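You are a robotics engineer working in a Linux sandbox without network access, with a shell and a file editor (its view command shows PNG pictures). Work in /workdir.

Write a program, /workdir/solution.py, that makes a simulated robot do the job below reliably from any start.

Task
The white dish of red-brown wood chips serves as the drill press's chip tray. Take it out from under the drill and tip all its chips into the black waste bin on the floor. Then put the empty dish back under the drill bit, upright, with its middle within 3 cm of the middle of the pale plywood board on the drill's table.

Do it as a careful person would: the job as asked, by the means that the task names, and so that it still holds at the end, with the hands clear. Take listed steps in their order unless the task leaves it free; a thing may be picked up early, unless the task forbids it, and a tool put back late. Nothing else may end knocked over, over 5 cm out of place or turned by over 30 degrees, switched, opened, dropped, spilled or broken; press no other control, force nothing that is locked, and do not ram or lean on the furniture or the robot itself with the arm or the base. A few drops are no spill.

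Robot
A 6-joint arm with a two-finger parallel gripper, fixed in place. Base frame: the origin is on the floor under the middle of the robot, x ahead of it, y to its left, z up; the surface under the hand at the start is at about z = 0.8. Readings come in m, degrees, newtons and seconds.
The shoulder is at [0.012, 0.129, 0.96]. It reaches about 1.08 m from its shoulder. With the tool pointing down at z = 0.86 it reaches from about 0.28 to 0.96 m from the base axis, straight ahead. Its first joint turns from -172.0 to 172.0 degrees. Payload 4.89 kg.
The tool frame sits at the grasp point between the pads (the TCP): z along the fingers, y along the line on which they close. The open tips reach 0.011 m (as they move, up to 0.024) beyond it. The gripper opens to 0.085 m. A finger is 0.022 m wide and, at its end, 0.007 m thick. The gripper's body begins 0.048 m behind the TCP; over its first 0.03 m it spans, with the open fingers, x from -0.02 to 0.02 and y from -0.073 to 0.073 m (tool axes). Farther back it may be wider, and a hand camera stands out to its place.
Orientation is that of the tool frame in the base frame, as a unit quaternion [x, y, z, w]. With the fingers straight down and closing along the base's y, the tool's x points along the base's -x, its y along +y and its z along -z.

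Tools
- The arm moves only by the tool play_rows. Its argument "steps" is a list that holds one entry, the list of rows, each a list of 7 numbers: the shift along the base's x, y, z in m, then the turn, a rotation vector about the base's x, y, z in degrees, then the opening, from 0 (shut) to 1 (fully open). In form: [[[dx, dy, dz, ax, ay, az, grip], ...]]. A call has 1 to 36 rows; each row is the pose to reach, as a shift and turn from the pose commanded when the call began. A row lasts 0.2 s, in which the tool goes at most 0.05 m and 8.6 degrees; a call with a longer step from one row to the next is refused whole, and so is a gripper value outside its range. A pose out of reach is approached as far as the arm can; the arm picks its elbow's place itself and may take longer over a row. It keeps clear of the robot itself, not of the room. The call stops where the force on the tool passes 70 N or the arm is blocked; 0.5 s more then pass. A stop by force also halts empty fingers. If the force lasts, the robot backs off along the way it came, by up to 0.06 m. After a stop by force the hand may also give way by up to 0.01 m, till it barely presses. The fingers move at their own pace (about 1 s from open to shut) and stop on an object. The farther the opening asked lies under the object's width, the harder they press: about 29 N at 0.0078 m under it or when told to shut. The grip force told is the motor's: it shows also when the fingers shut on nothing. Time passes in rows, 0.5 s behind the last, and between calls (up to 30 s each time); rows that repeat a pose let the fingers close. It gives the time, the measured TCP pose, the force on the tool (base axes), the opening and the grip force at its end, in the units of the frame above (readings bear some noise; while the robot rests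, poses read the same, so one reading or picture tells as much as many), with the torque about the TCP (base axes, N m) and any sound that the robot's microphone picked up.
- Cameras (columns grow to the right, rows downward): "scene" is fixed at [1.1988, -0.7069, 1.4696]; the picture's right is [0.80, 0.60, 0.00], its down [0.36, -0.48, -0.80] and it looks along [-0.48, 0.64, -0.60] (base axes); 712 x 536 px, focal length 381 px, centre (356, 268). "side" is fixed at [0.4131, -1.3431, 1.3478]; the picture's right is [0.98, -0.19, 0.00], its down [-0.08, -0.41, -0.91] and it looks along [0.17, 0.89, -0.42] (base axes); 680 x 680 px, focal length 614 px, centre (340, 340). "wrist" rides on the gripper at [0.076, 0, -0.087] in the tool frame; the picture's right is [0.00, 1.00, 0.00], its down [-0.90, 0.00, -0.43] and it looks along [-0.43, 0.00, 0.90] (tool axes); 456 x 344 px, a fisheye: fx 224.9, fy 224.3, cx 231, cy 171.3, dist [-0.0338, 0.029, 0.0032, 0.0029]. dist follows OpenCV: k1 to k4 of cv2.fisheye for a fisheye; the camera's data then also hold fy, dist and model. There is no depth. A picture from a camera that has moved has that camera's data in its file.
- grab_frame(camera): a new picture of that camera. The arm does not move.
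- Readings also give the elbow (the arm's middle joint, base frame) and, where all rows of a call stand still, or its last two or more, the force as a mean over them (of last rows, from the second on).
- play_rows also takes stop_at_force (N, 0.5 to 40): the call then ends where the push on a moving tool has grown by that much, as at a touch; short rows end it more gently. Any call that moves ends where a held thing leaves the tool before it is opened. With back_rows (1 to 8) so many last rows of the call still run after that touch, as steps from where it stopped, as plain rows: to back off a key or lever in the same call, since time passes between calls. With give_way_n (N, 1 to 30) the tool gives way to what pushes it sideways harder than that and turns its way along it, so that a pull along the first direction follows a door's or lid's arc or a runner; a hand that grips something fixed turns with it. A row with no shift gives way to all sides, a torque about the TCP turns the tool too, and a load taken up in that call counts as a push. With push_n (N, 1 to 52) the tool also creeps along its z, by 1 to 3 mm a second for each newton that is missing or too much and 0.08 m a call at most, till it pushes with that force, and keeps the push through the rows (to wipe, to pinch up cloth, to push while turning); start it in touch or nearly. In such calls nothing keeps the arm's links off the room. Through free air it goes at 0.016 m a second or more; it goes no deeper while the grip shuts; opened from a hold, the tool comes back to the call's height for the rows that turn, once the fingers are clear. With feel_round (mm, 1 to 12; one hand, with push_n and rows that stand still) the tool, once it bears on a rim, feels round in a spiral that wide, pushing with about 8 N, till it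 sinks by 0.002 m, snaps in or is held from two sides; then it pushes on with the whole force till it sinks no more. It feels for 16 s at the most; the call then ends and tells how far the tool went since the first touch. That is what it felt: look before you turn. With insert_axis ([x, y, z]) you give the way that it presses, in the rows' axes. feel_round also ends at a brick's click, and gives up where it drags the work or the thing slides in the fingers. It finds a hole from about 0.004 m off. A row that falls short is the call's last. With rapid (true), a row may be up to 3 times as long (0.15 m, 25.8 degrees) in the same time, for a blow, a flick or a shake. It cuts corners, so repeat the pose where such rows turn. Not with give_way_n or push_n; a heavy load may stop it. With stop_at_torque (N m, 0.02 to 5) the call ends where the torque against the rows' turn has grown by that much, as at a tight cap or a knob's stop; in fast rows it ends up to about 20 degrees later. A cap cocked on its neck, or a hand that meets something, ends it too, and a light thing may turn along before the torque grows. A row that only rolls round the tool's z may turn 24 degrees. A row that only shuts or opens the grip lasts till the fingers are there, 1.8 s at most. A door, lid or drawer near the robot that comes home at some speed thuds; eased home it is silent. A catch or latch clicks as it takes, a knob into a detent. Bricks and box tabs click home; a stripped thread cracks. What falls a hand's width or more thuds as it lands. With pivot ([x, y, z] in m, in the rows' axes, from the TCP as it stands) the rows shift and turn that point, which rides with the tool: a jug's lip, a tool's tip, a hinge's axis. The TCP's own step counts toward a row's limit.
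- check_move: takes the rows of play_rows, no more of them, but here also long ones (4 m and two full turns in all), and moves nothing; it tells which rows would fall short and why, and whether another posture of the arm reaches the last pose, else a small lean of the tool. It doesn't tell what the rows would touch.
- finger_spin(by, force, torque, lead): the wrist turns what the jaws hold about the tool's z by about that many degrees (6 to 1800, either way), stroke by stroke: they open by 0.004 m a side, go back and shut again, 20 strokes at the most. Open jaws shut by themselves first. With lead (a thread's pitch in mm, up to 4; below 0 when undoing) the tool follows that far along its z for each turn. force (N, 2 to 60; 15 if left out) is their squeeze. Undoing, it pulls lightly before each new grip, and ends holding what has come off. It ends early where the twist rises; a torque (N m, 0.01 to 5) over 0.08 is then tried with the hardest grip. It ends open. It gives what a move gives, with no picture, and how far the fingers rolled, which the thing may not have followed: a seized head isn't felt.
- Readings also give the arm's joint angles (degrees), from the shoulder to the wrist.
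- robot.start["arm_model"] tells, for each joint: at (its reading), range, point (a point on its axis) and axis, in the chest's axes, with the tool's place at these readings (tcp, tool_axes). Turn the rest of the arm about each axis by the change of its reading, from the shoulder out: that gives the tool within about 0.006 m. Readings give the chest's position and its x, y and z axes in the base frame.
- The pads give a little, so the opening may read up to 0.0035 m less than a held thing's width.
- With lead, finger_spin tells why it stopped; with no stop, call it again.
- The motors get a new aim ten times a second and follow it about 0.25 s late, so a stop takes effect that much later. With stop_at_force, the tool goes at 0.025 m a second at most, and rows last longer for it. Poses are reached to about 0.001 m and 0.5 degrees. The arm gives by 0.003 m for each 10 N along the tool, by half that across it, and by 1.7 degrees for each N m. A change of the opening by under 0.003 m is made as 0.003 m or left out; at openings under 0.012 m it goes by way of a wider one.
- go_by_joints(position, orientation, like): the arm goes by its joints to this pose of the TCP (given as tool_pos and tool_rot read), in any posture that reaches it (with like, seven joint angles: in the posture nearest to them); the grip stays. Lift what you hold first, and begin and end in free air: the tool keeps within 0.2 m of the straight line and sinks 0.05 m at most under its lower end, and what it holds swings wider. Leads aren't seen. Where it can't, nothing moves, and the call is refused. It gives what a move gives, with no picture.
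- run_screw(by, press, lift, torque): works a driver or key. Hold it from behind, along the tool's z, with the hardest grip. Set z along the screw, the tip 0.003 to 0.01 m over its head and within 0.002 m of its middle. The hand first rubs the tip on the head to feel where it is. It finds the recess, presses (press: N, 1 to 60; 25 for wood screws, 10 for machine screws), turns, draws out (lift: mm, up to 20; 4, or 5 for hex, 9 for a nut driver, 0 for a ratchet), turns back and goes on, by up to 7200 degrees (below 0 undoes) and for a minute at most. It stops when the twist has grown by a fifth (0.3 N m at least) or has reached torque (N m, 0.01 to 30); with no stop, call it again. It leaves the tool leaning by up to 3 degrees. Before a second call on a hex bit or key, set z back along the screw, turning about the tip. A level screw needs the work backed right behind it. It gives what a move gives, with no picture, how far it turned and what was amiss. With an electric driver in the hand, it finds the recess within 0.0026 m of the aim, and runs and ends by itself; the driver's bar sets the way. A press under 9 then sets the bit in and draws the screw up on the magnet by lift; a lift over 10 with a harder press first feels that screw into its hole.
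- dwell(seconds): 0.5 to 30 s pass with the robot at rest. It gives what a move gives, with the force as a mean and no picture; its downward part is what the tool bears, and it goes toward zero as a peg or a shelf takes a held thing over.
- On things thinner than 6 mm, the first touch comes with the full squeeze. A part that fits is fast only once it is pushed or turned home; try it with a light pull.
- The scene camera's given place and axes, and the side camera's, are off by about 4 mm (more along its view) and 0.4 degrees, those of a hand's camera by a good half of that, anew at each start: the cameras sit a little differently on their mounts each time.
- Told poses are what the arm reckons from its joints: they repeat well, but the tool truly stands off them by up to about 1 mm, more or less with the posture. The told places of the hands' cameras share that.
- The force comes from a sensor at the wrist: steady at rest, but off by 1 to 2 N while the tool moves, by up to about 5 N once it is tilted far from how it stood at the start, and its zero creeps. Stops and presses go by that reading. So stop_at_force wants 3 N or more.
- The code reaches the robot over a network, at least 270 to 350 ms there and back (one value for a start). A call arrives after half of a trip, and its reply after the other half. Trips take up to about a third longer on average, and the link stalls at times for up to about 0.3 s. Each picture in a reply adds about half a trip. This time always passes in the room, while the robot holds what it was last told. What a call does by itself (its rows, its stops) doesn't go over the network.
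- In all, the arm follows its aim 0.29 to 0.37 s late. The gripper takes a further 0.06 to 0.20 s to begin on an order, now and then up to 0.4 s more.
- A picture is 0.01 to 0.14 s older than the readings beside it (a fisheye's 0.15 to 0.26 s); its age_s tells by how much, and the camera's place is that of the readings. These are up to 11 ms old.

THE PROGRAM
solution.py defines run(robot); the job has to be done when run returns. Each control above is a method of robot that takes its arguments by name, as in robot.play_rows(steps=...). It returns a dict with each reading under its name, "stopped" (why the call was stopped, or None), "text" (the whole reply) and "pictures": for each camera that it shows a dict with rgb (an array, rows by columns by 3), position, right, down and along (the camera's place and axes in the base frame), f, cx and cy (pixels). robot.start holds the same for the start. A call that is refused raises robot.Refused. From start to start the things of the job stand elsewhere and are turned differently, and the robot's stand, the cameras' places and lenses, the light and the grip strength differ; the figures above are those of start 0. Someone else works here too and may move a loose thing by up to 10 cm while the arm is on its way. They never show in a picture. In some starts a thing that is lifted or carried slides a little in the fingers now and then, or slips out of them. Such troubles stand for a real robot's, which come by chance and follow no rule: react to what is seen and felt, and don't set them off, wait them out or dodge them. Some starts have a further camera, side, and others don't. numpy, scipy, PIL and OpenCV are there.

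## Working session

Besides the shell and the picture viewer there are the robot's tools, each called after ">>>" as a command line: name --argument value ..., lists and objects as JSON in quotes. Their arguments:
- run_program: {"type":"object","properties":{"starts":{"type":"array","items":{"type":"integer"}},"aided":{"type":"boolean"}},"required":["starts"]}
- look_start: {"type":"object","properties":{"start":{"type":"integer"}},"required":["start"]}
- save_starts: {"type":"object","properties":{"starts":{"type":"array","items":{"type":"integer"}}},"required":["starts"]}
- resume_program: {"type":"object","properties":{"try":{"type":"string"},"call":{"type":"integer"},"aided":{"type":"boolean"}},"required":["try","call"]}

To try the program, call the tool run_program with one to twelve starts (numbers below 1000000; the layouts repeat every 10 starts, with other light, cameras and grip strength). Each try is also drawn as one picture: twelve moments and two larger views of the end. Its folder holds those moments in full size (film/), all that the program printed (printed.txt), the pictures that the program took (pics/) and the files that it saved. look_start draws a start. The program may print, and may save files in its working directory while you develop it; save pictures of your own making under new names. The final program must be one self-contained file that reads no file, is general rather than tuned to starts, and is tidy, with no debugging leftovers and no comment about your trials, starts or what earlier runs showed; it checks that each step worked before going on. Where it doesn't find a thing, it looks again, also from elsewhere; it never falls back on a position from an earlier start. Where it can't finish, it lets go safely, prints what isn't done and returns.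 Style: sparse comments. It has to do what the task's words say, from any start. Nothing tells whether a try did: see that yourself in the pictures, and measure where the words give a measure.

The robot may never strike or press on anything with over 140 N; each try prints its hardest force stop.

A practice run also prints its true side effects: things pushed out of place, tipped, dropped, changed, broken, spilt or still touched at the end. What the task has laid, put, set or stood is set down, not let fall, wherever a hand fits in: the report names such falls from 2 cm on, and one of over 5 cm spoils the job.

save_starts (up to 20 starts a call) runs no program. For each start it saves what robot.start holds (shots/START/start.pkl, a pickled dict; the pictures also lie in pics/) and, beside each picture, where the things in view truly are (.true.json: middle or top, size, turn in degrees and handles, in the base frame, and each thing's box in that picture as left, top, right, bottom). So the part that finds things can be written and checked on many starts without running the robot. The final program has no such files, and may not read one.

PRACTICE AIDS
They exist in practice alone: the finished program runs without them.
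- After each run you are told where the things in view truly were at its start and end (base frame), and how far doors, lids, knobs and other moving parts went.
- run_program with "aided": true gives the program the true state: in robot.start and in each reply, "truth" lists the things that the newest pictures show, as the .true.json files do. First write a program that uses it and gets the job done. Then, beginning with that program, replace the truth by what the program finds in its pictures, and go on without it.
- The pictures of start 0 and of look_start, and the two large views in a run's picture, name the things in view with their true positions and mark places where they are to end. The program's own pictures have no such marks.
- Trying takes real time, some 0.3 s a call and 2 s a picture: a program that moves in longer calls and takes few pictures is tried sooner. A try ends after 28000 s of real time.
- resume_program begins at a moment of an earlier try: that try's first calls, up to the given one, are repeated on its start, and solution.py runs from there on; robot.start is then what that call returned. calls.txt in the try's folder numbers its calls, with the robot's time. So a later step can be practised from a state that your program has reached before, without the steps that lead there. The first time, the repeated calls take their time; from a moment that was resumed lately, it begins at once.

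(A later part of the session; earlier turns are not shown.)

View /workdir/pics/m_scene0.png

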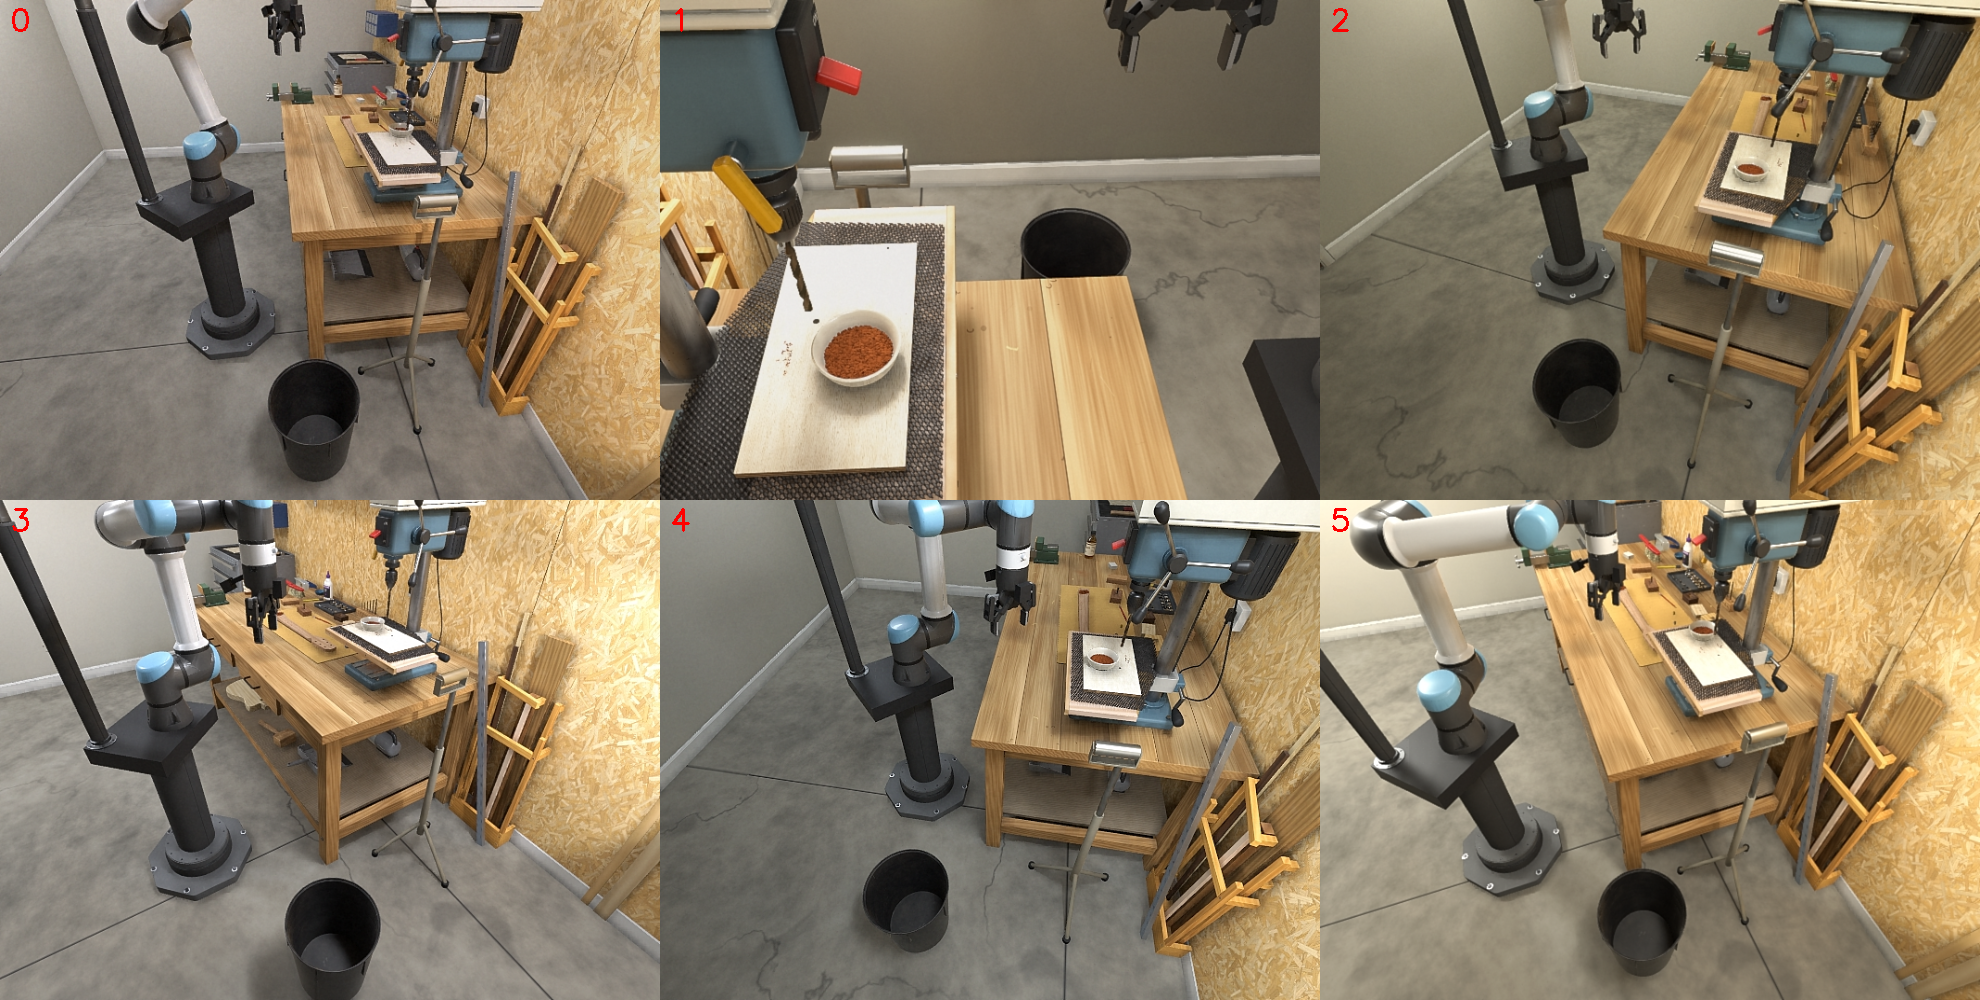

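View /workdir/pics/m_scene1.png

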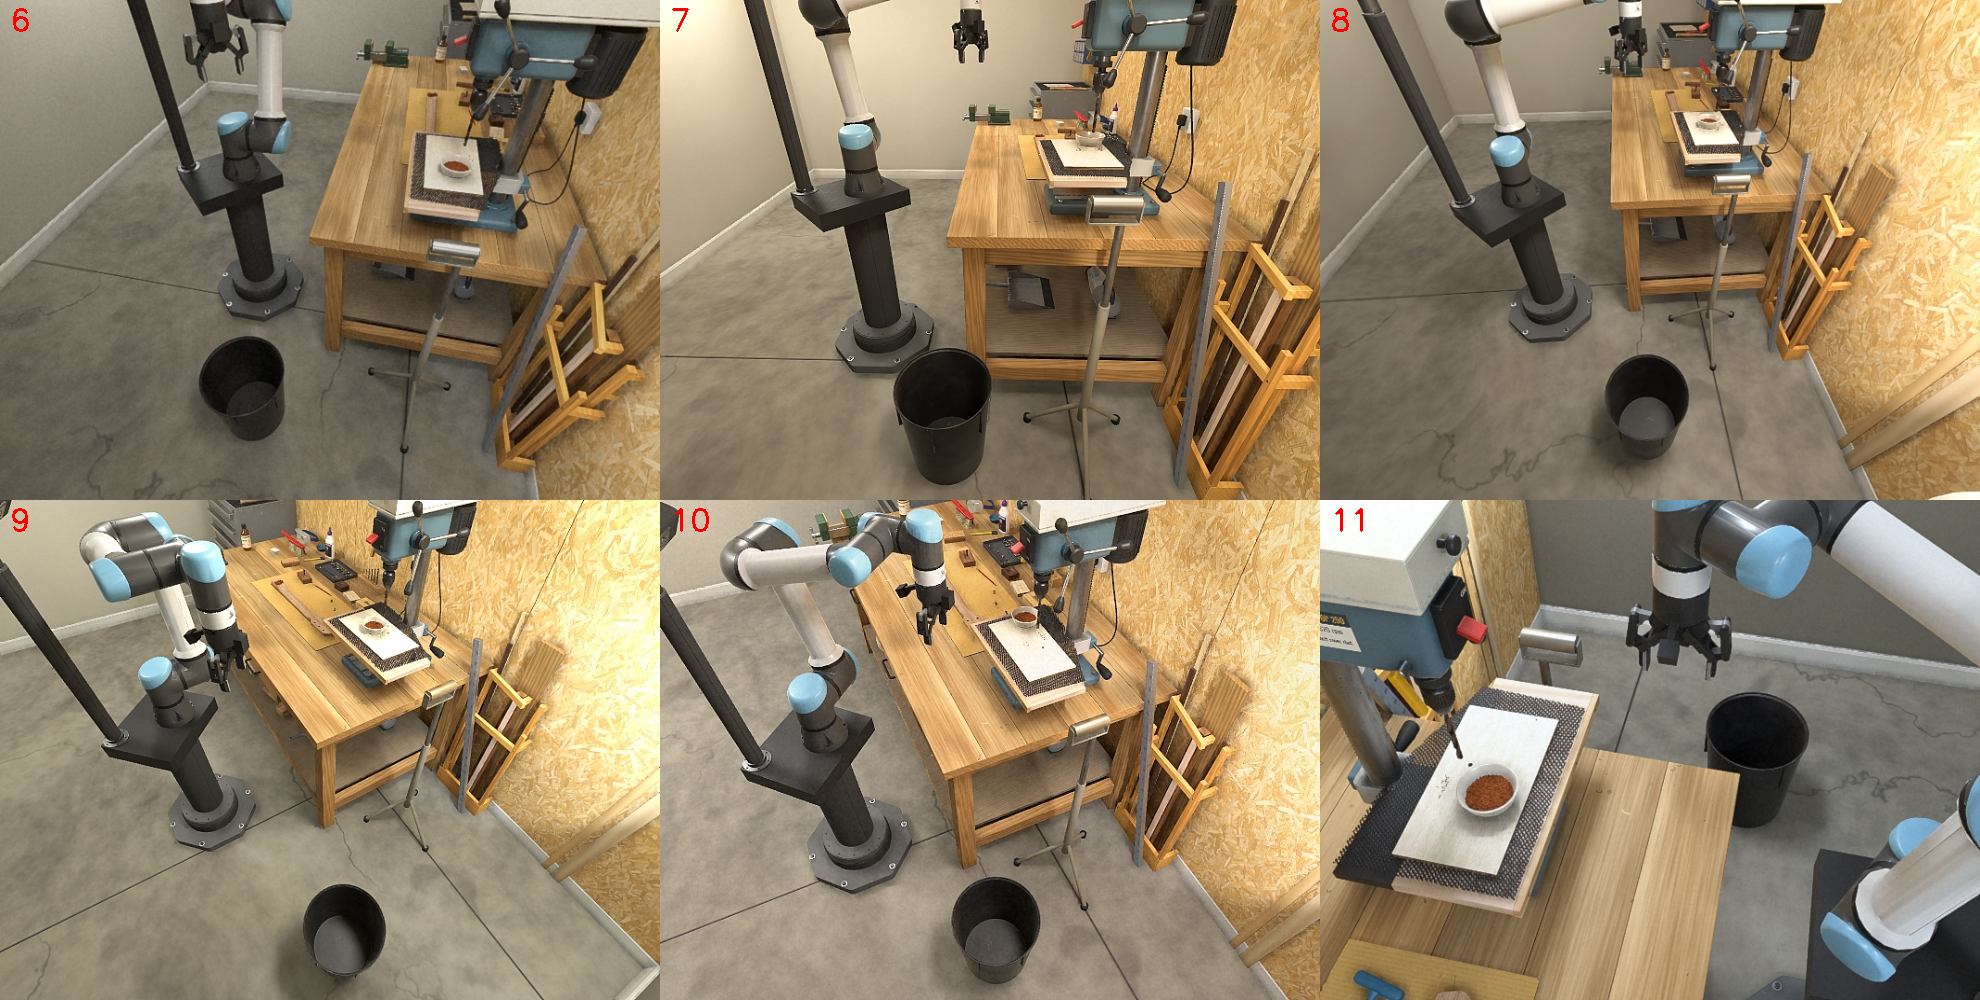

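View /workdir/pics/m_wrist0.png

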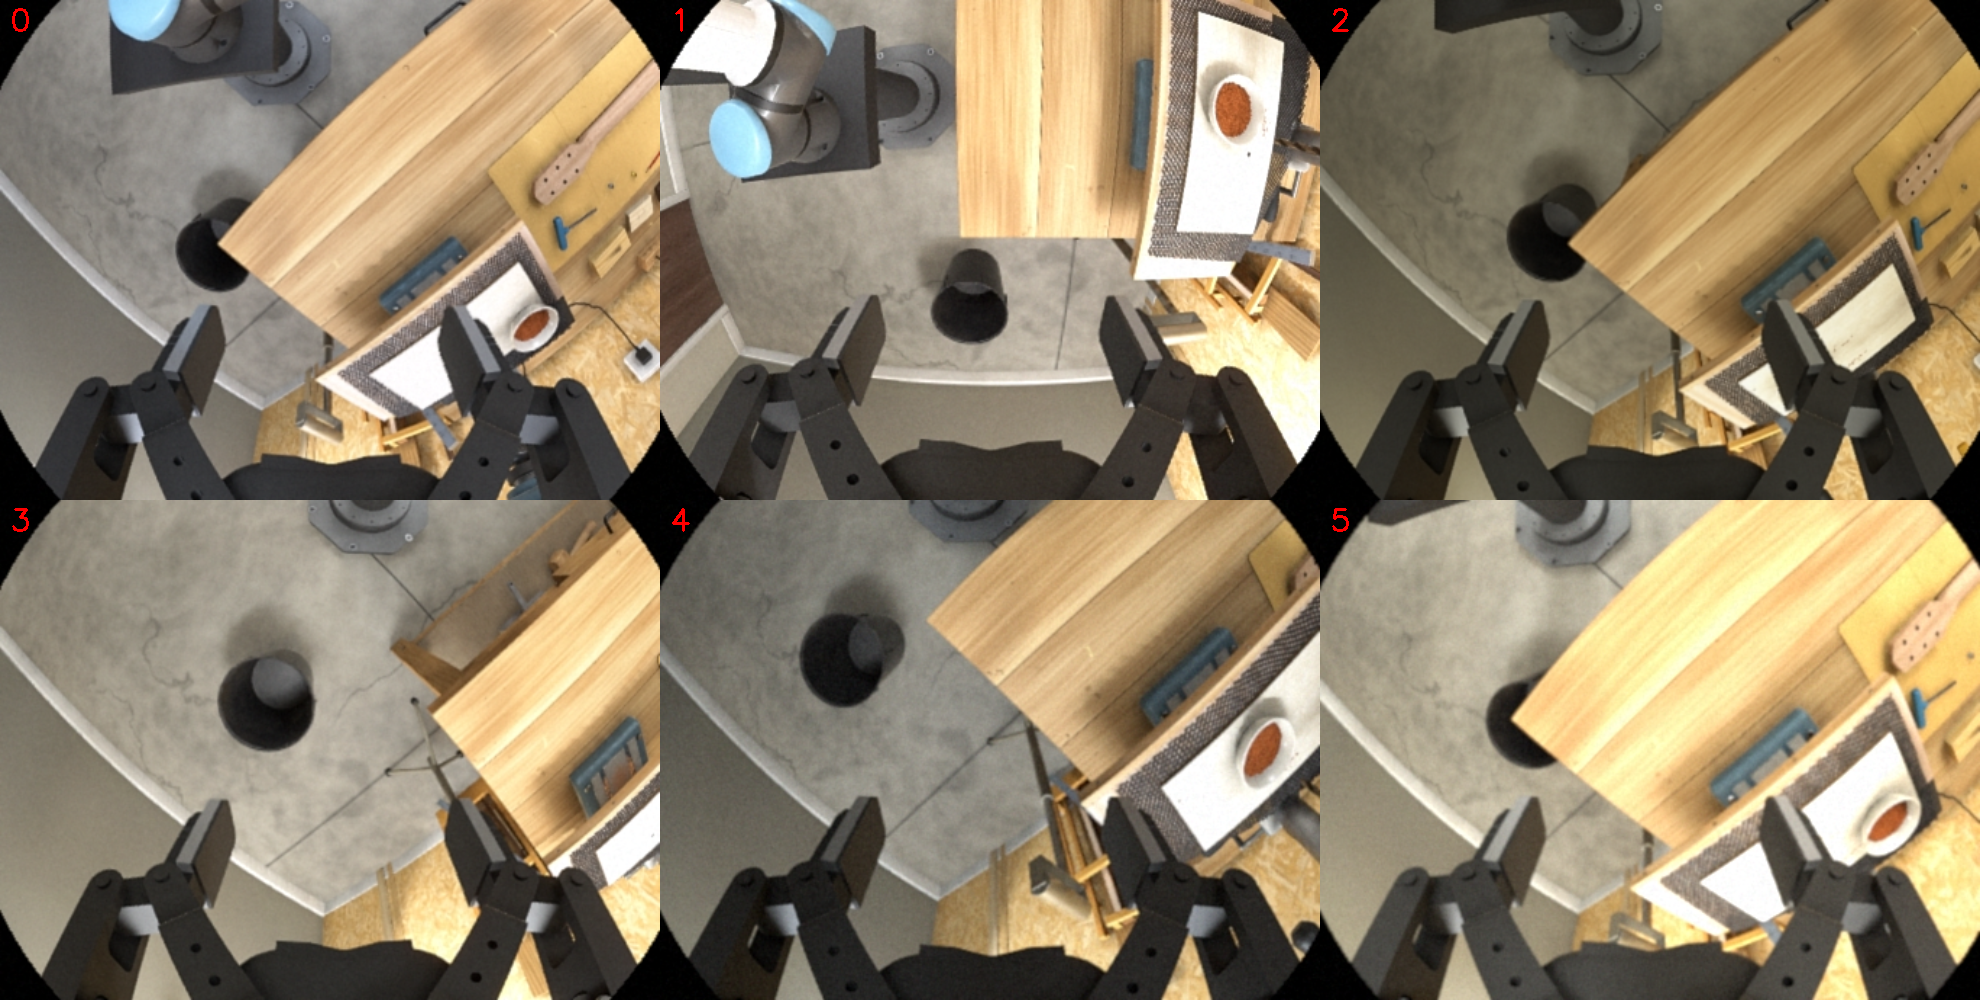

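View /workdir/pics/m_side0.png

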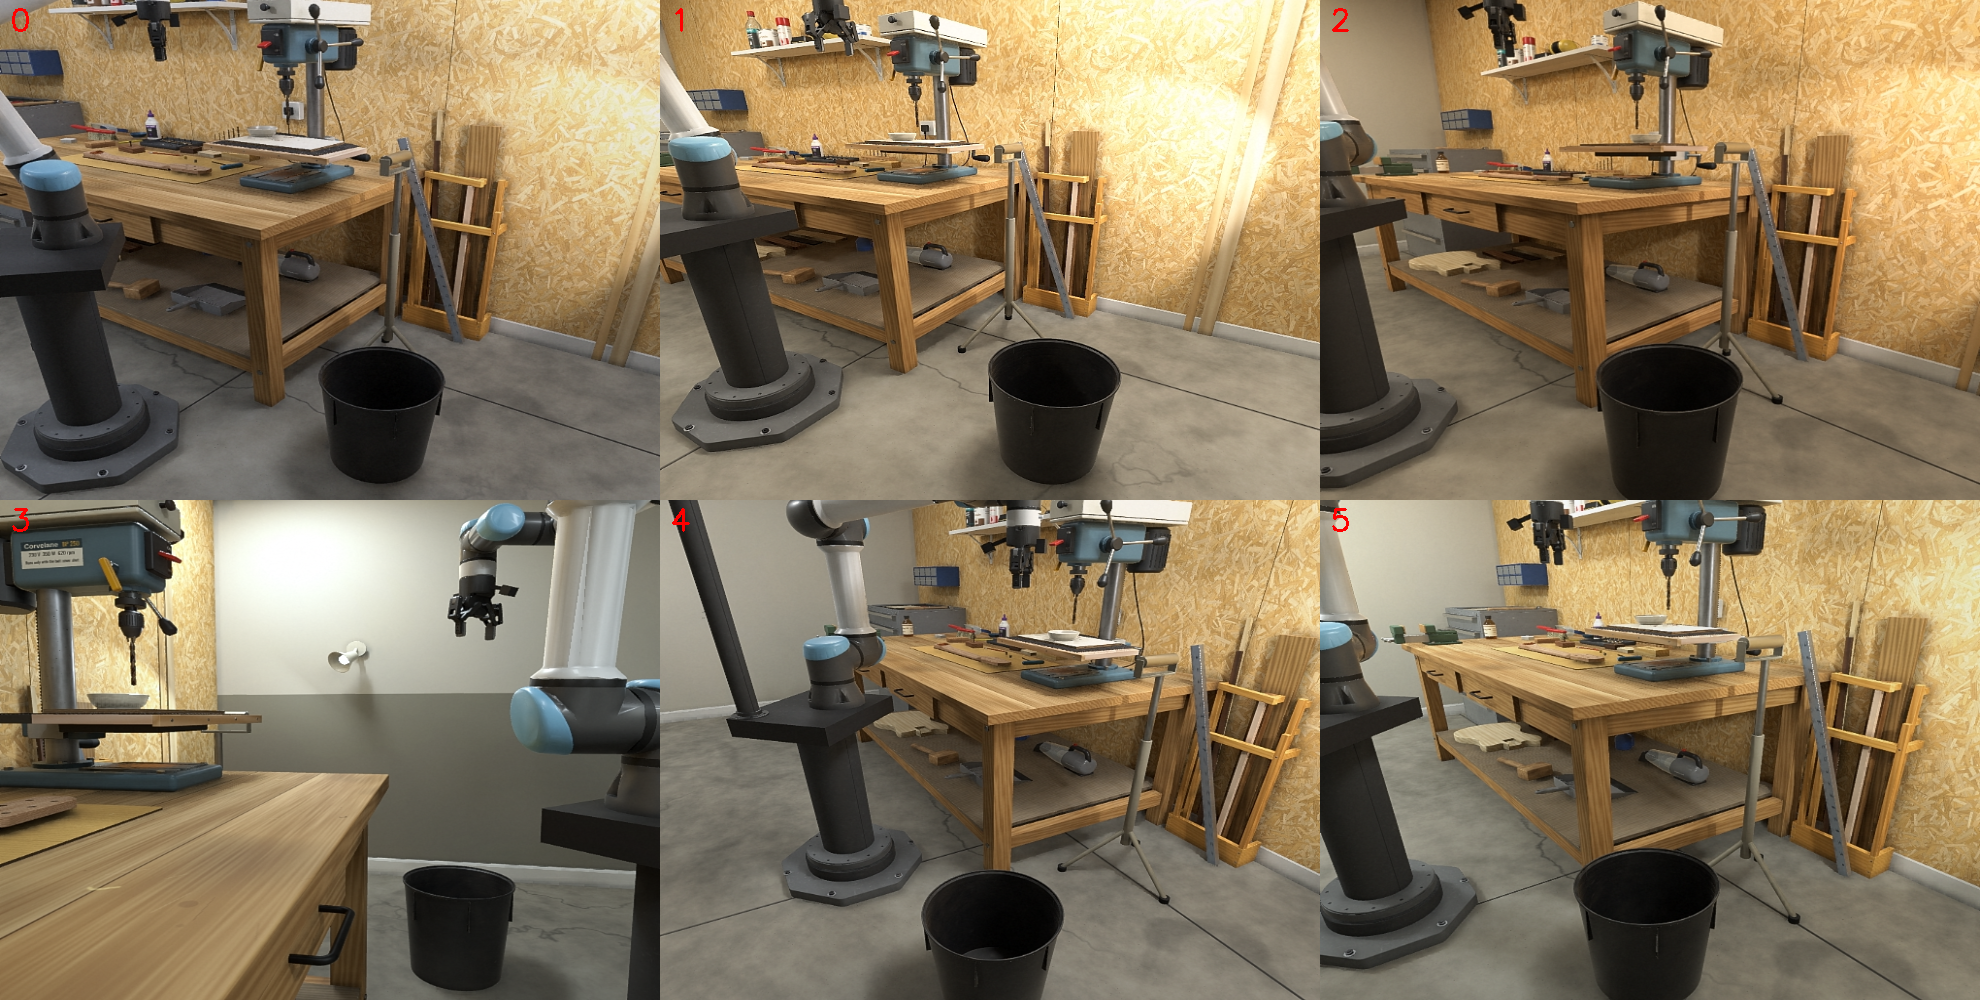

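```bash
cd /workdir; cat > geo.py <<'E'
import numpy as np,cv2,pickle,json,glob
def project(c,P):
    P=np.atleast_2d(P)-np.array(c['position'])
    x=P@np.array(c['right']);y=P@np.array(c['down']);z=P@np.array(c['along'])
    if c.get('model')=='fisheye':
        r=np.hypot(x,y)+1e-12;t=np.arctan2(r,z);k=c['dist']
        td=t*(1+k[0]*t**2+k[1]*t**4+k[2]*t**6+k[3]*t**8)
        return np.c_[c['cx']+c['f']*td*x/r,c['cy']+c['fy']*td*y/r]
    return np.c_[c['cx']+c['f']*x/z,c['cy']+c['f']*y/z]
def load(s):
    d=pickle.load(open(f'shots/{s}/start.pkl','rb'));T={}
    for f in glob.glob(f'shots/{s}/pics/*.true.json'):
        for t in json.load(open(f))['things']: T[t['name']]=t
    return d,T
E
python3 -c "
from geo import *
ims=[]
for s,cam in [(8,'side'),(15,'side'),(17,'side'),(18,'side'),(3,'side'),(13,'scene')]:
    d,T=load(s);c=d['pictures'][cam]
    p=np.array(T['plywood backer board']['top'])+[0,0,0.12]
    u,v=project(c,p)[0]
    dist=np.linalg.norm(p-c['position']);h=int(0.3*c['f']/dist)
    M=np.array([[330/h,0,330-u*330/h],[0,330/h,330-v*330/h]])
    ims.append(cv2.warpAffine(c['rgb'][...,::-1],M,(660,660),flags=cv2.INTER_CUBIC))
cv2.imwrite('pics/z.png',np.vstack([np.hstack(ims[:3]),np.hstack(ims[3:])]))
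"
```

```text
(no output)
```

View /workdir/pics/z.png

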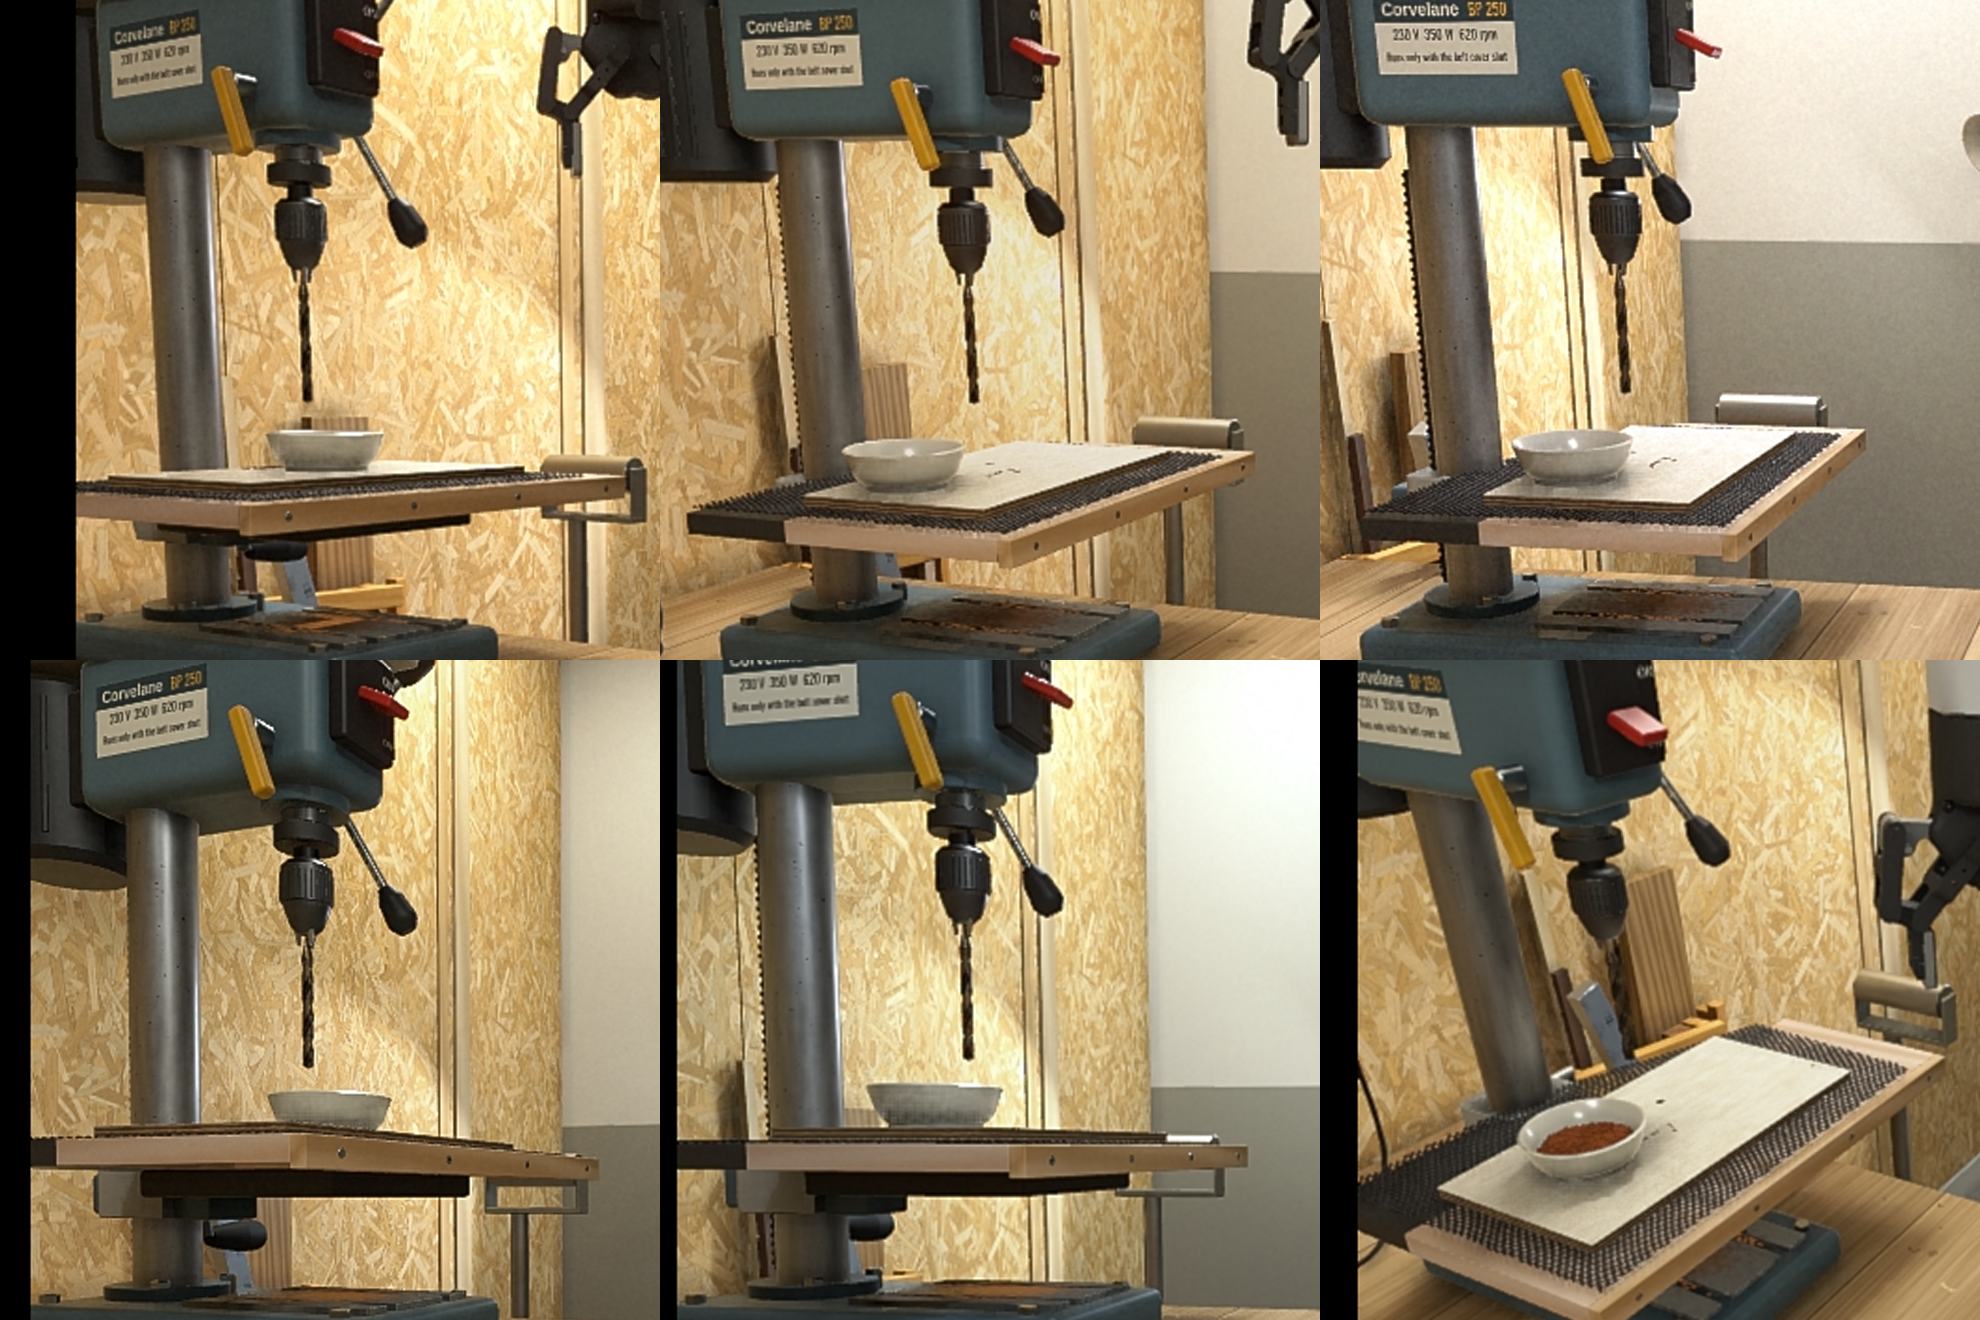

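```bash
cd /workdir; cat >> geo.py <<'E'
def rays(c,uv):
    uv=np.atleast_2d(uv).astype(float)
    x=(uv[:,0]-c['cx'])/c['f'];y=(uv[:,1]-c['cy'])/c.get('fy',c['f'])
    if c.get('model')=='fisheye':
        td=np.hypot(x,y)+1e-12;t=td.copy();k=c['dist']
        for _ in range(10): t=td/(1+k[0]*t**2+k[1]*t**4+k[2]*t**6+k[3]*t**8)
        d=np.c_[np.sin(t)*x/td,np.sin(t)*y/td,np.cos(t)]
    else:
        d=np.c_[x,y,np.ones_like(x)];d/=np.linalg.norm(d,axis=1)[:,None]
    return d@np.array([c['right'],c['down'],c['along']])
def frame(T):
    b=T['plywood backer board'];a=np.radians(b['yaw'])
    return np.array(b['top']),np.array([[np.cos(a),np.sin(a),0],[-np.sin(a),np.cos(a),0],[0,0,1]])
def ortho(c,o,ex,ey,xr,yr,res):
    xs=np.arange(xr[0],xr[1],res);ys=np.arange(yr[1],yr[0],-res)
    X,Y=np.meshgrid(xs,ys);P=o+X[...,None]*ex+Y[...,None]*ey
    uv=project(c,P.reshape(-1,3)).reshape(*X.shape,2).astype(np.float32)
    return cv2.remap(np.ascontiguousarray(c['rgb'][...,::-1]),uv[...,0],uv[...,1],cv2.INTER_CUBIC)
def grid(im,xr,yr,res,step,zoff=0):
    im=im.copy()
    for x in np.arange(np.ceil(xr[0]/step)*step,xr[1],step):
        p=int(round((x-xr[0])/res));cv2.line(im,(p,0),(p,im.shape[0]),(0,255,0),1);cv2.putText(im,'%.2f'%x,(p+2,12),0,.4,(255,0,0),1)
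    for y in np.arange(np.ceil(yr[0]/step)*step,yr[1],step):
        p=int(round((yr[1]-y)/res));cv2.line(im,(0,p),(im.shape[1],p),(0,255,0),1);cv2.putText(im,'%.2f'%(y+zoff),(2,p-2),0,.4,(255,0,0),1)
    return im
E
python3 -c "
from geo import *
ims=[]
for s,cam in [(18,'side'),(12,'side')]:
    d,T=load(s);c=d['pictures'][cam];o,F=frame(T)
    print(F@(c['position']-o))
    xr=(-.2,.35);yr=(-.2,.55)
    ims.append(grid(ortho(c,o,F[1],F[2],xr,yr,.001),xr,yr,.001,.05))
d,T=load(10);c=d['pictures']['scene'];o,F=frame(T);o[2]=0.8
xr=(-.7,.9);yr=(-.9,.6)
ims.append(grid(ortho(c,o,F[0],F[1],xr,yr,.002),xr,yr,.002,.1))
cv2.imwrite('pics/z.png',np.hstack([i[:750] for i in ims]))
for s in range(20):
    d,T=load(s);o,F=frame(T)
    print(s,[(n[:9],np.round(F@(np.array(T[n]['centre'])-o),3).tolist()) for n in ['oil dish','waste bin','support roller'] if n in T], np.round(F@-o,2))
"
```

```text
[-0.71629917 -0.55635162 -0.0527    ]
[ 1.37051436 -0.52990582  0.0701    ]
0 [('oil dish', [-0.119, 0.041, 0.017]), ('waste bin', [0.59, -0.394, -0.807])] [-0.1  -0.78 -0.98]
1 [('oil dish', [-0.029, -0.028, 0.017]), ('waste bin', [0.786, -0.457, -0.807])] [-0.05 -0.73 -0.98]
2 [('oil dish', [0.076, -0.017, 0.017]), ('waste bin', [0.551, -0.432, -0.807])] [-0.15 -0.88 -0.98]
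3 [('oil dish', [-0.073, 0.009, 0.017]), ('waste bin', [0.611, -0.598, -0.807])] [-0.15 -0.88 -0.98]
4 [('oil dish', [0.022, -0.029, 0.017]), ('waste bin', [0.613, -0.61, -0.807]), ('support r', [0.385, 0.003, -0.02])] [-0.1  -0.78 -0.98]
5 [('oil dish', [-0.096, 0.031, 0.017]), ('waste bin', [0.514, -0.412, -0.807])] [-0.1  -0.88 -0.98]
6 [('oil dish', [0.061, 0.006, 0.017]), ('waste bin', [0.56, -0.624, -0.807])] [-0.1  -0.83 -0.98]
7 [('oil dish', [-0.089, 0.038, 0.017]), ('waste bin', [0.408, -0.443, -0.807])] [-0.15 -0.83 -0.98]
8 [('oil dish', [-0.005, -0.002, 0.017]), ('waste bin', [0.827, -0.324, -0.807])] [ 0.15 -0.83 -0.98]
9 [('oil dish', [-0.018, -0.005, 0.017]), ('waste bin', [0.747, -0.595, -0.807])] [-0.2  -0.88 -0.98]
10 [('oil dish', [-0.119, 0.041, 0.017]), ('waste bin', [0.59, -0.393, -0.807])] [-0.1  -0.78 -0.98]
11 [('oil dish', [-0.029, -0.028, 0.017]), ('waste bin', [0.786, -0.457, -0.807])] [-0.05 -0.73 -0.98]
12 [('oil dish', [0.076, -0.017, 0.017]), ('waste bin', [0.551, -0.432, -0.807])] [-0.15 -0.88 -0.98]
13 [('oil dish', [-0.073, 0.009, 0.017]), ('waste bin', [0.61, -0.598, -0.807])] [-0.15 -0.88 -0.98]
14 [('oil dish', [0.022, -0.029, 0.017]), ('waste bin', [0.612, -0.611, -0.807])] [-0.1  -0.78 -0.98]
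15 [('oil dish', [-0.096, 0.031, 0.017]), ('waste bin', [0.514, -0.412, -0.807])] [-0.1  -0.88 -0.98]
16 [('oil dish', [0.061, 0.006, 0.017]), ('waste bin', [0.56, -0.624, -0.807])] [-0.1  -0.83 -0.98]
17 [('oil dish', [-0.089, 0.038, 0.017]), ('waste bin', [0.408, -0.443, -0.807])] [-0.15 -0.83 -0.98]
18 [('oil dish', [-0.005, -0.002, 0.017]), ('waste bin', [0.827, -0.324, -0.807])] [ 0.15 -0.83 -0.98]
19 [('oil dish', [-0.018, -0.005, 0.017]), ('waste bin', [0.747, -0.595, -0.807])] [-0.2  -0.88 -0.98]
```

View /workdir/pics/z.png

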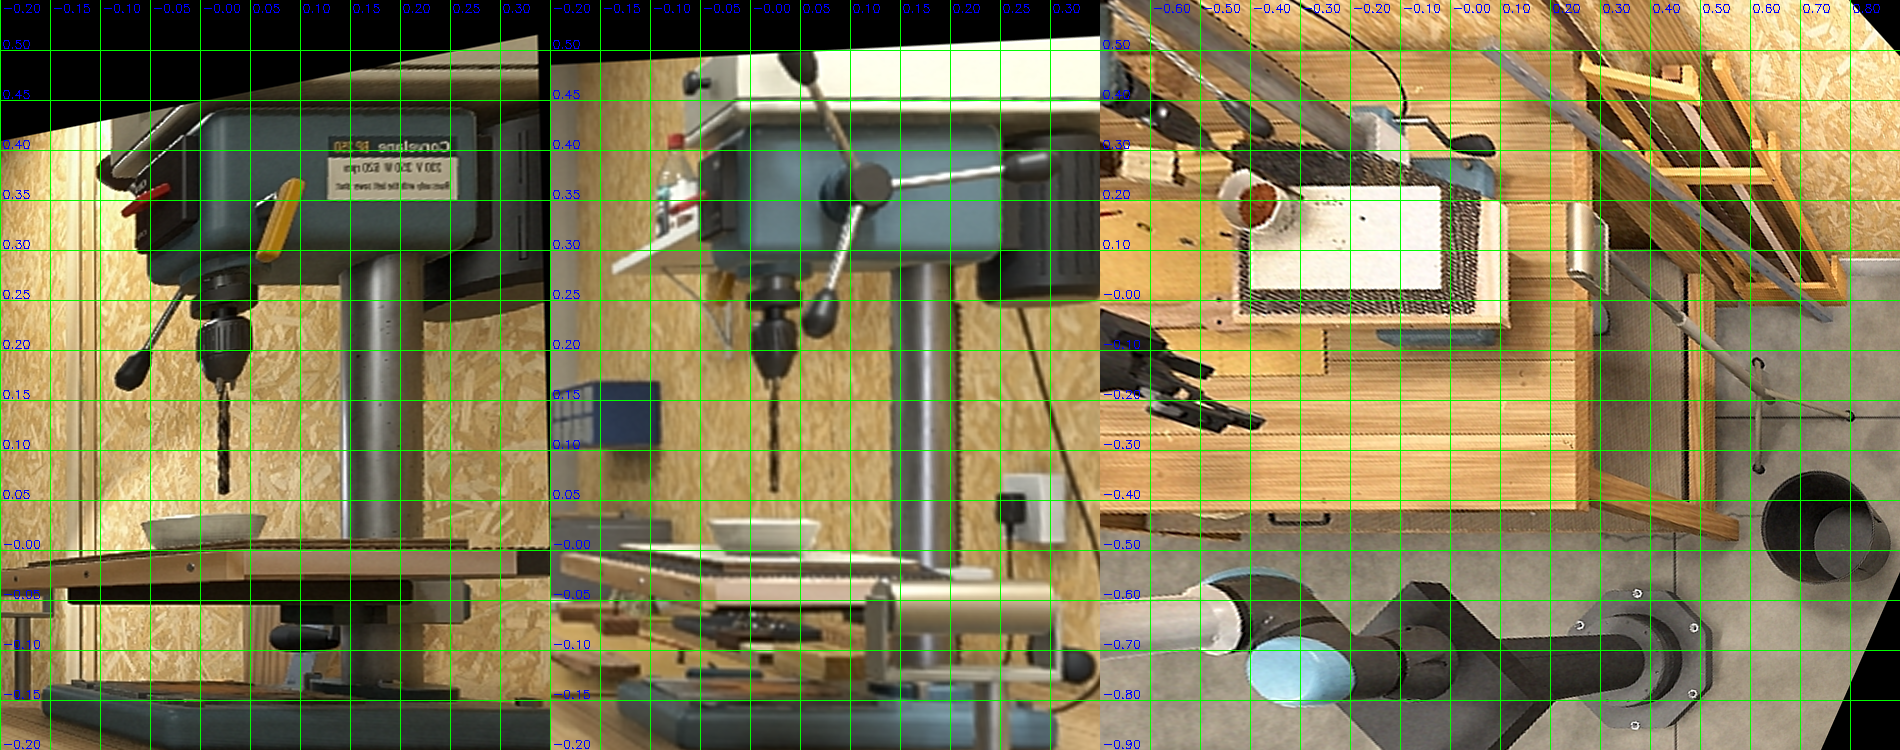

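```bash
mkdir -p /workdir/dev; cd /workdir; cat > dev/motion.py <<'E'
import numpy as np
import cv2
from scipy.optimize import least_squares
from scipy.spatial.transform import Rotation as Rot

UP = np.array([0.0, 0.0, 1.0])
DISH_R, DISH_H = 0.05, 0.034
BOARD = np.array([0.30, 0.16])
BIN_R, BIN_FOOT_R, BIN_H = 0.153, 0.12, 0.351
JAW = 0.085
LEAN = np.radians(25)
BITE = 0.017
TIP = 0.024


def unit(v):
    return v / np.linalg.norm(v, axis=-1, keepdims=True)


def heading(a):
    return np.array([np.cos(a), np.sin(a), 0.0])


def azimuth(v):
    return np.arctan2(v[1], v[0])


def wrap(a):
    return (a + np.pi) % (2 * np.pi) - np.pi


def turn(axis, angle):
    return Rot.from_rotvec(np.asarray(axis) * angle).as_matrix()


def pose(p, R=np.eye(3)):
    T = np.eye(4)
    T[:3, :3], T[:3, 3] = R, p
    return T


def shifted(T, d):
    return pose(T[:3, 3] + d, T[:3, :3])


def angle_between(A, B):
    return Rot.from_matrix(B[:3, :3] @ A[:3, :3].T).magnitude()


def blend(A, B, s):
    w = Rot.from_matrix(B[:3, :3] @ A[:3, :3].T).as_rotvec()
    return pose(A[:3, 3] + s * (B[:3, 3] - A[:3, 3]), turn(w, s) @ A[:3, :3])


class Kinematics:
    """Closed-form joints and link places, with the lengths taken from the robot's own model."""

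    def __init__(self, start):
        m = start["arm_model"]
        pts = np.array(m["point"]) + start["chest position"]
        tcp = np.array(m["tcp"]) + start["chest position"]
        left = heading(np.radians(m["at"][0] + 90))
        self.origin = pts[0]
        self.side = (pts - pts[0]) @ left
        flat = pts - np.outer(self.side, left)
        self.upper = np.linalg.norm(flat[3] - flat[1])
        self.fore = np.linalg.norm(flat[4] - flat[3])
        link = -np.array(m["axis"][5])
        self.neck = (tcp - pts[5]) @ link
        self.hand = np.linalg.norm(tcp - pts[5] - self.neck * link)
        self.limits = np.radians(np.delete(m["range"], 2, axis=0))

    def solve(self, Ts):
        Ts = np.asarray(Ts).reshape(-1, 4, 4)
        x, z, p = Ts[:, :3, 0], Ts[:, :3, 2], Ts[:, :3, 3]
        wrist = p - self.hand * z
        w = wrist - self.origin
        q1 = np.arctan2(w[:, 1], w[:, 0]) - np.arcsin(np.clip(self.side[5] / np.hypot(w[:, 0], w[:, 1]), -1, 1))
        out = np.c_[np.cos(q1), np.sin(q1), 0 * q1]
        left = np.cross(UP, out)
        q5 = np.arccos(np.clip((z * left).sum(1), -1, 1))
        neck = np.unwrap(np.arctan2(z[:, 2], (z * out).sum(1))) * -1
        link = np.sin(neck)[:, None] * out + np.cos(neck)[:, None] * UP
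        knuckle = wrist - self.neck * link
        r, h = ((knuckle - self.origin) * out).sum(1), knuckle[:, 2] - self.origin[2]
        span = np.hypot(r, h)
        q3 = np.arccos(np.clip((span**2 - self.upper**2 - self.fore**2) / (2 * self.upper * self.fore), -1, 1))
        q2 = np.arctan2(r, h) - np.arctan2(self.fore * np.sin(q3), self.upper + self.fore * np.cos(q3))
        q4 = q2 + q3 - neck + np.pi / 2
        q6 = np.unwrap(np.arctan2(-(x * np.cross(z, link)).sum(1), -(x * link).sum(1)))
        elbow = self.origin + self.upper * (np.sin(q2)[:, None] * out + np.cos(q2)[:, None] * UP) + self.side[3] * left
        chain = np.stack([elbow, knuckle + (self.side[4] - self.side[5]) * left, knuckle, wrist], 1)
        return np.c_[q1, q2, q3, q4, q5, q6], chain, self.upper + self.fore - span


class Arm:
    def __init__(self, robot):
        self.robot = robot
        self.last = robot.start
        self.grip = float(np.clip(round(self.last["width"] / JAW, 2), 0, 1))

    @property
    def pose(self):
        return pose(self.last["tool_pos"], Rot.from_quat(self.last["tool_rot"]).as_matrix())

    def play(self, poses, **options):
        here = self.pose
        rows = [[*(T[:3, 3] - here[:3, 3]), *Rot.from_matrix(T[:3, :3] @ here[:3, :3].T).as_rotvec(degrees=True),
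                 self.grip] for T in poses]
        self.last = self.robot.play_rows(steps=[np.round(rows, 5).tolist()], **options)
        return self.last["stopped"]

    def follow(self, path, speed=0.15, spin=30.0, **options):
        """Runs along the poses with eased starts and ends; gives the reason if it was stopped."""
        path = [self.pose] + list(path)
        cost = [max(np.linalg.norm(B[:3, 3] - A[:3, 3]) / speed, np.degrees(angle_between(A, B)) / spin) + 1e-6
                for A, B in zip(path, path[1:])]
        clock = np.r_[0, np.cumsum(cost)] / 0.2
        calls = int(np.ceil(max(clock[-1] / 30, clock[-1] * 0.2 * spin / 175 if sum(
            angle_between(A, B) for A, B in zip(path, path[1:])) > 3 else 0)))
        for k in range(calls):
            length = clock[-1] / calls
            ramp = int(min(4, np.ceil(length / 2)))
            n = int(np.ceil(length)) + ramp
            pace = np.minimum(np.minimum(np.arange(1, n + 1), np.arange(n, 0, -1)), ramp + 1)
            ticks = length * (k + np.cumsum(pace) / pace.sum())
            at = np.interp(ticks, clock, np.arange(len(path)))
            index = np.minimum(at.astype(int), len(path) - 2)
            stopped = self.play([blend(path[i], path[i + 1], s - i) for i, s in zip(index, at)], **options)
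            if stopped:
                return stopped
        return None

    def set_opening(self, width):
        self.grip = float(np.clip(width / JAW, 0, 1))
        self.play([self.pose])
        return self.last["width"]

    def picture(self, camera="wrist"):
        return self.robot.grab_frame(camera=camera)["pictures"][camera]


def grip_on_dish(hand_side):
    """The tool in the dish's frame (origin under its middle), pinching the wall on the dish's -x side."""
    z = np.array([np.sin(LEAN), 0, -np.cos(LEAN)])
    x = np.array([0.0, hand_side, 0.0])
    rim = np.array([-(DISH_R - 0.002), 0, DISH_H])
    return pose(rim + (BITE - TIP) * z, np.c_[x, np.cross(z, x), z])


def aimed(p, target, x_hint):
    z = unit(np.asarray(target) - p)
    x = unit(x_hint - z * (x_hint @ z))
    return pose(p, np.c_[x, np.cross(z, x), z])
E
cat > dev/explore1.py <<'E'

def truth(reply, name):
    for t in reply.get("truth", []):
        if t["name"] == name:
            return t

def show(tag, arm):
    r = arm.last
    print(tag, {k: r.get(k) for k in ["time_s", "tool_pos", "contact_force", "wrist_torque", "width", "grasp_force", "joint angles", "stopped"]}, list(r.get("pictures", {})))

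def run(robot):
    arm = Arm(robot)
    kin = Kinematics(robot.start)
    print(np.degrees(kin.solve(arm.pose)[0]))
    b = truth(robot.start, "plywood backer board")
    o = np.array(b["top"]); yaw = np.radians(b["yaw"])
    u, v = heading(yaw), heading(yaw + np.pi / 2)
    binp = np.array(truth(robot.start, "waste bin")["centre"])
    dish = np.array(truth(robot.start, "oil dish")["centre"]); dish[2] = o[2]
    T = aimed(o - 0.33 * v + 0.27 * UP, o, -v)
    arm.follow([T]); show("survey", arm); print(arm.last["text"])
    print(np.degrees(kin.solve(arm.pose)[0]))
    arm.picture()
    G = grip_on_dish(1)
    D = pose(dish, turn(UP, azimuth(v)))
    Tg = D @ G
    T = aimed(o - 0.2 * v + 0.16 * UP, o, -u)
    arm.follow([T]); show("look", arm); arm.picture()
    arm.grip = 0.03 / JAW
    arm.follow([shifted(Tg, -0.03 * Tg[:3, 2] + 0.03 * UP - 0.05 * v)]); show("look2", arm); arm.picture()
    arm.follow([shifted(Tg, -0.035 * Tg[:3, 2])], 0.08); show("pre", arm)
    r = robot.grab_frame(camera="wrist"); print(r["text"]); print(truth(r, "oil dish"))
    arm.follow([Tg], 0.04, stop_at_force=6); show("in", arm); arm.picture()
    arm.set_opening(0); show("shut", arm); print(arm.last["text"])
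    r = robot.grab_frame(camera="wrist"); print(truth(r, "oil dish"))
    arm.follow([shifted(Tg, 0.009 * UP)], 0.03); show("lift", arm)
    r = robot.grab_frame(camera="wrist"); print(truth(r, "oil dish"))
    arm.picture("side")
    arm.follow([shifted(Tg, 0.009 * UP - 0.15 * v)], 0.08); show("out", arm)
    r = robot.grab_frame(camera="wrist"); print(truth(r, "oil dish"))
    arm.picture("side"); arm.picture("scene")
E
cat dev/motion.py dev/explore1.py > solution.py; python3 -c "
from solution import *
from geo import load
d,T=load(0);k=Kinematics(d);print(vars(k))
for s in range(5):
    d,T=load(s);k=Kinematics(d)
    print(np.degrees(k.solve(pose(d['tool_pos'],Rot.from_quat(d['tool_rot']).as_matrix()))[0]).round(1),d['joint angles'])
"
```

```text
{'origin': array([0.06  , 0.    , 0.9601]), 'side': array([0.        , 0.13804018, 0.13804018, 0.00702096, 0.00703403,
       0.13396714, 0.13394534]), 'upper': np.float64(0.42506011946675454), 'fore': np.float64(0.3919999360067185), 'neck': np.float64(0.09995111999999999), 'hand': np.float64(0.24207002318248497), 'limits': array([[-2.96705973,  2.96705973],
       [-1.65806279,  1.95476876],
       [ 0.03490659,  2.86233997],
       [-1.15191731,  4.76474886],
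       [-2.96705973,  2.96705973],
       [-3.05432619,  3.05432619]])}
[[ 20.3 -18.4  81.4  63.   90.   20.3]] [20.3, -18.4, 0.0, 81.3, 62.9, 90.0, 20.2]
[[ 58.6 -14.5  79.2  64.7  90.   58.6]] [58.6, -14.5, 0.0, 79.3, 64.7, 90.0, 58.6]
[[  9.  -10.1  82.4  72.2  90.    9. ]] [9.0, -10.2, 0.0, 82.4, 72.2, 90.0, 9.0]
[[-32.   -5.4  87.1  81.7  90.1 -32.1]] [-32.1, -5.4, 0.0, 87.1, 81.7, 90.0, -32.1]
[[-4.1 -0.7 82.6 81.9 90.  -4.2]] [-4.1, -0.7, 0.0, 82.6, 81.9, 90.0, -4.1]
```

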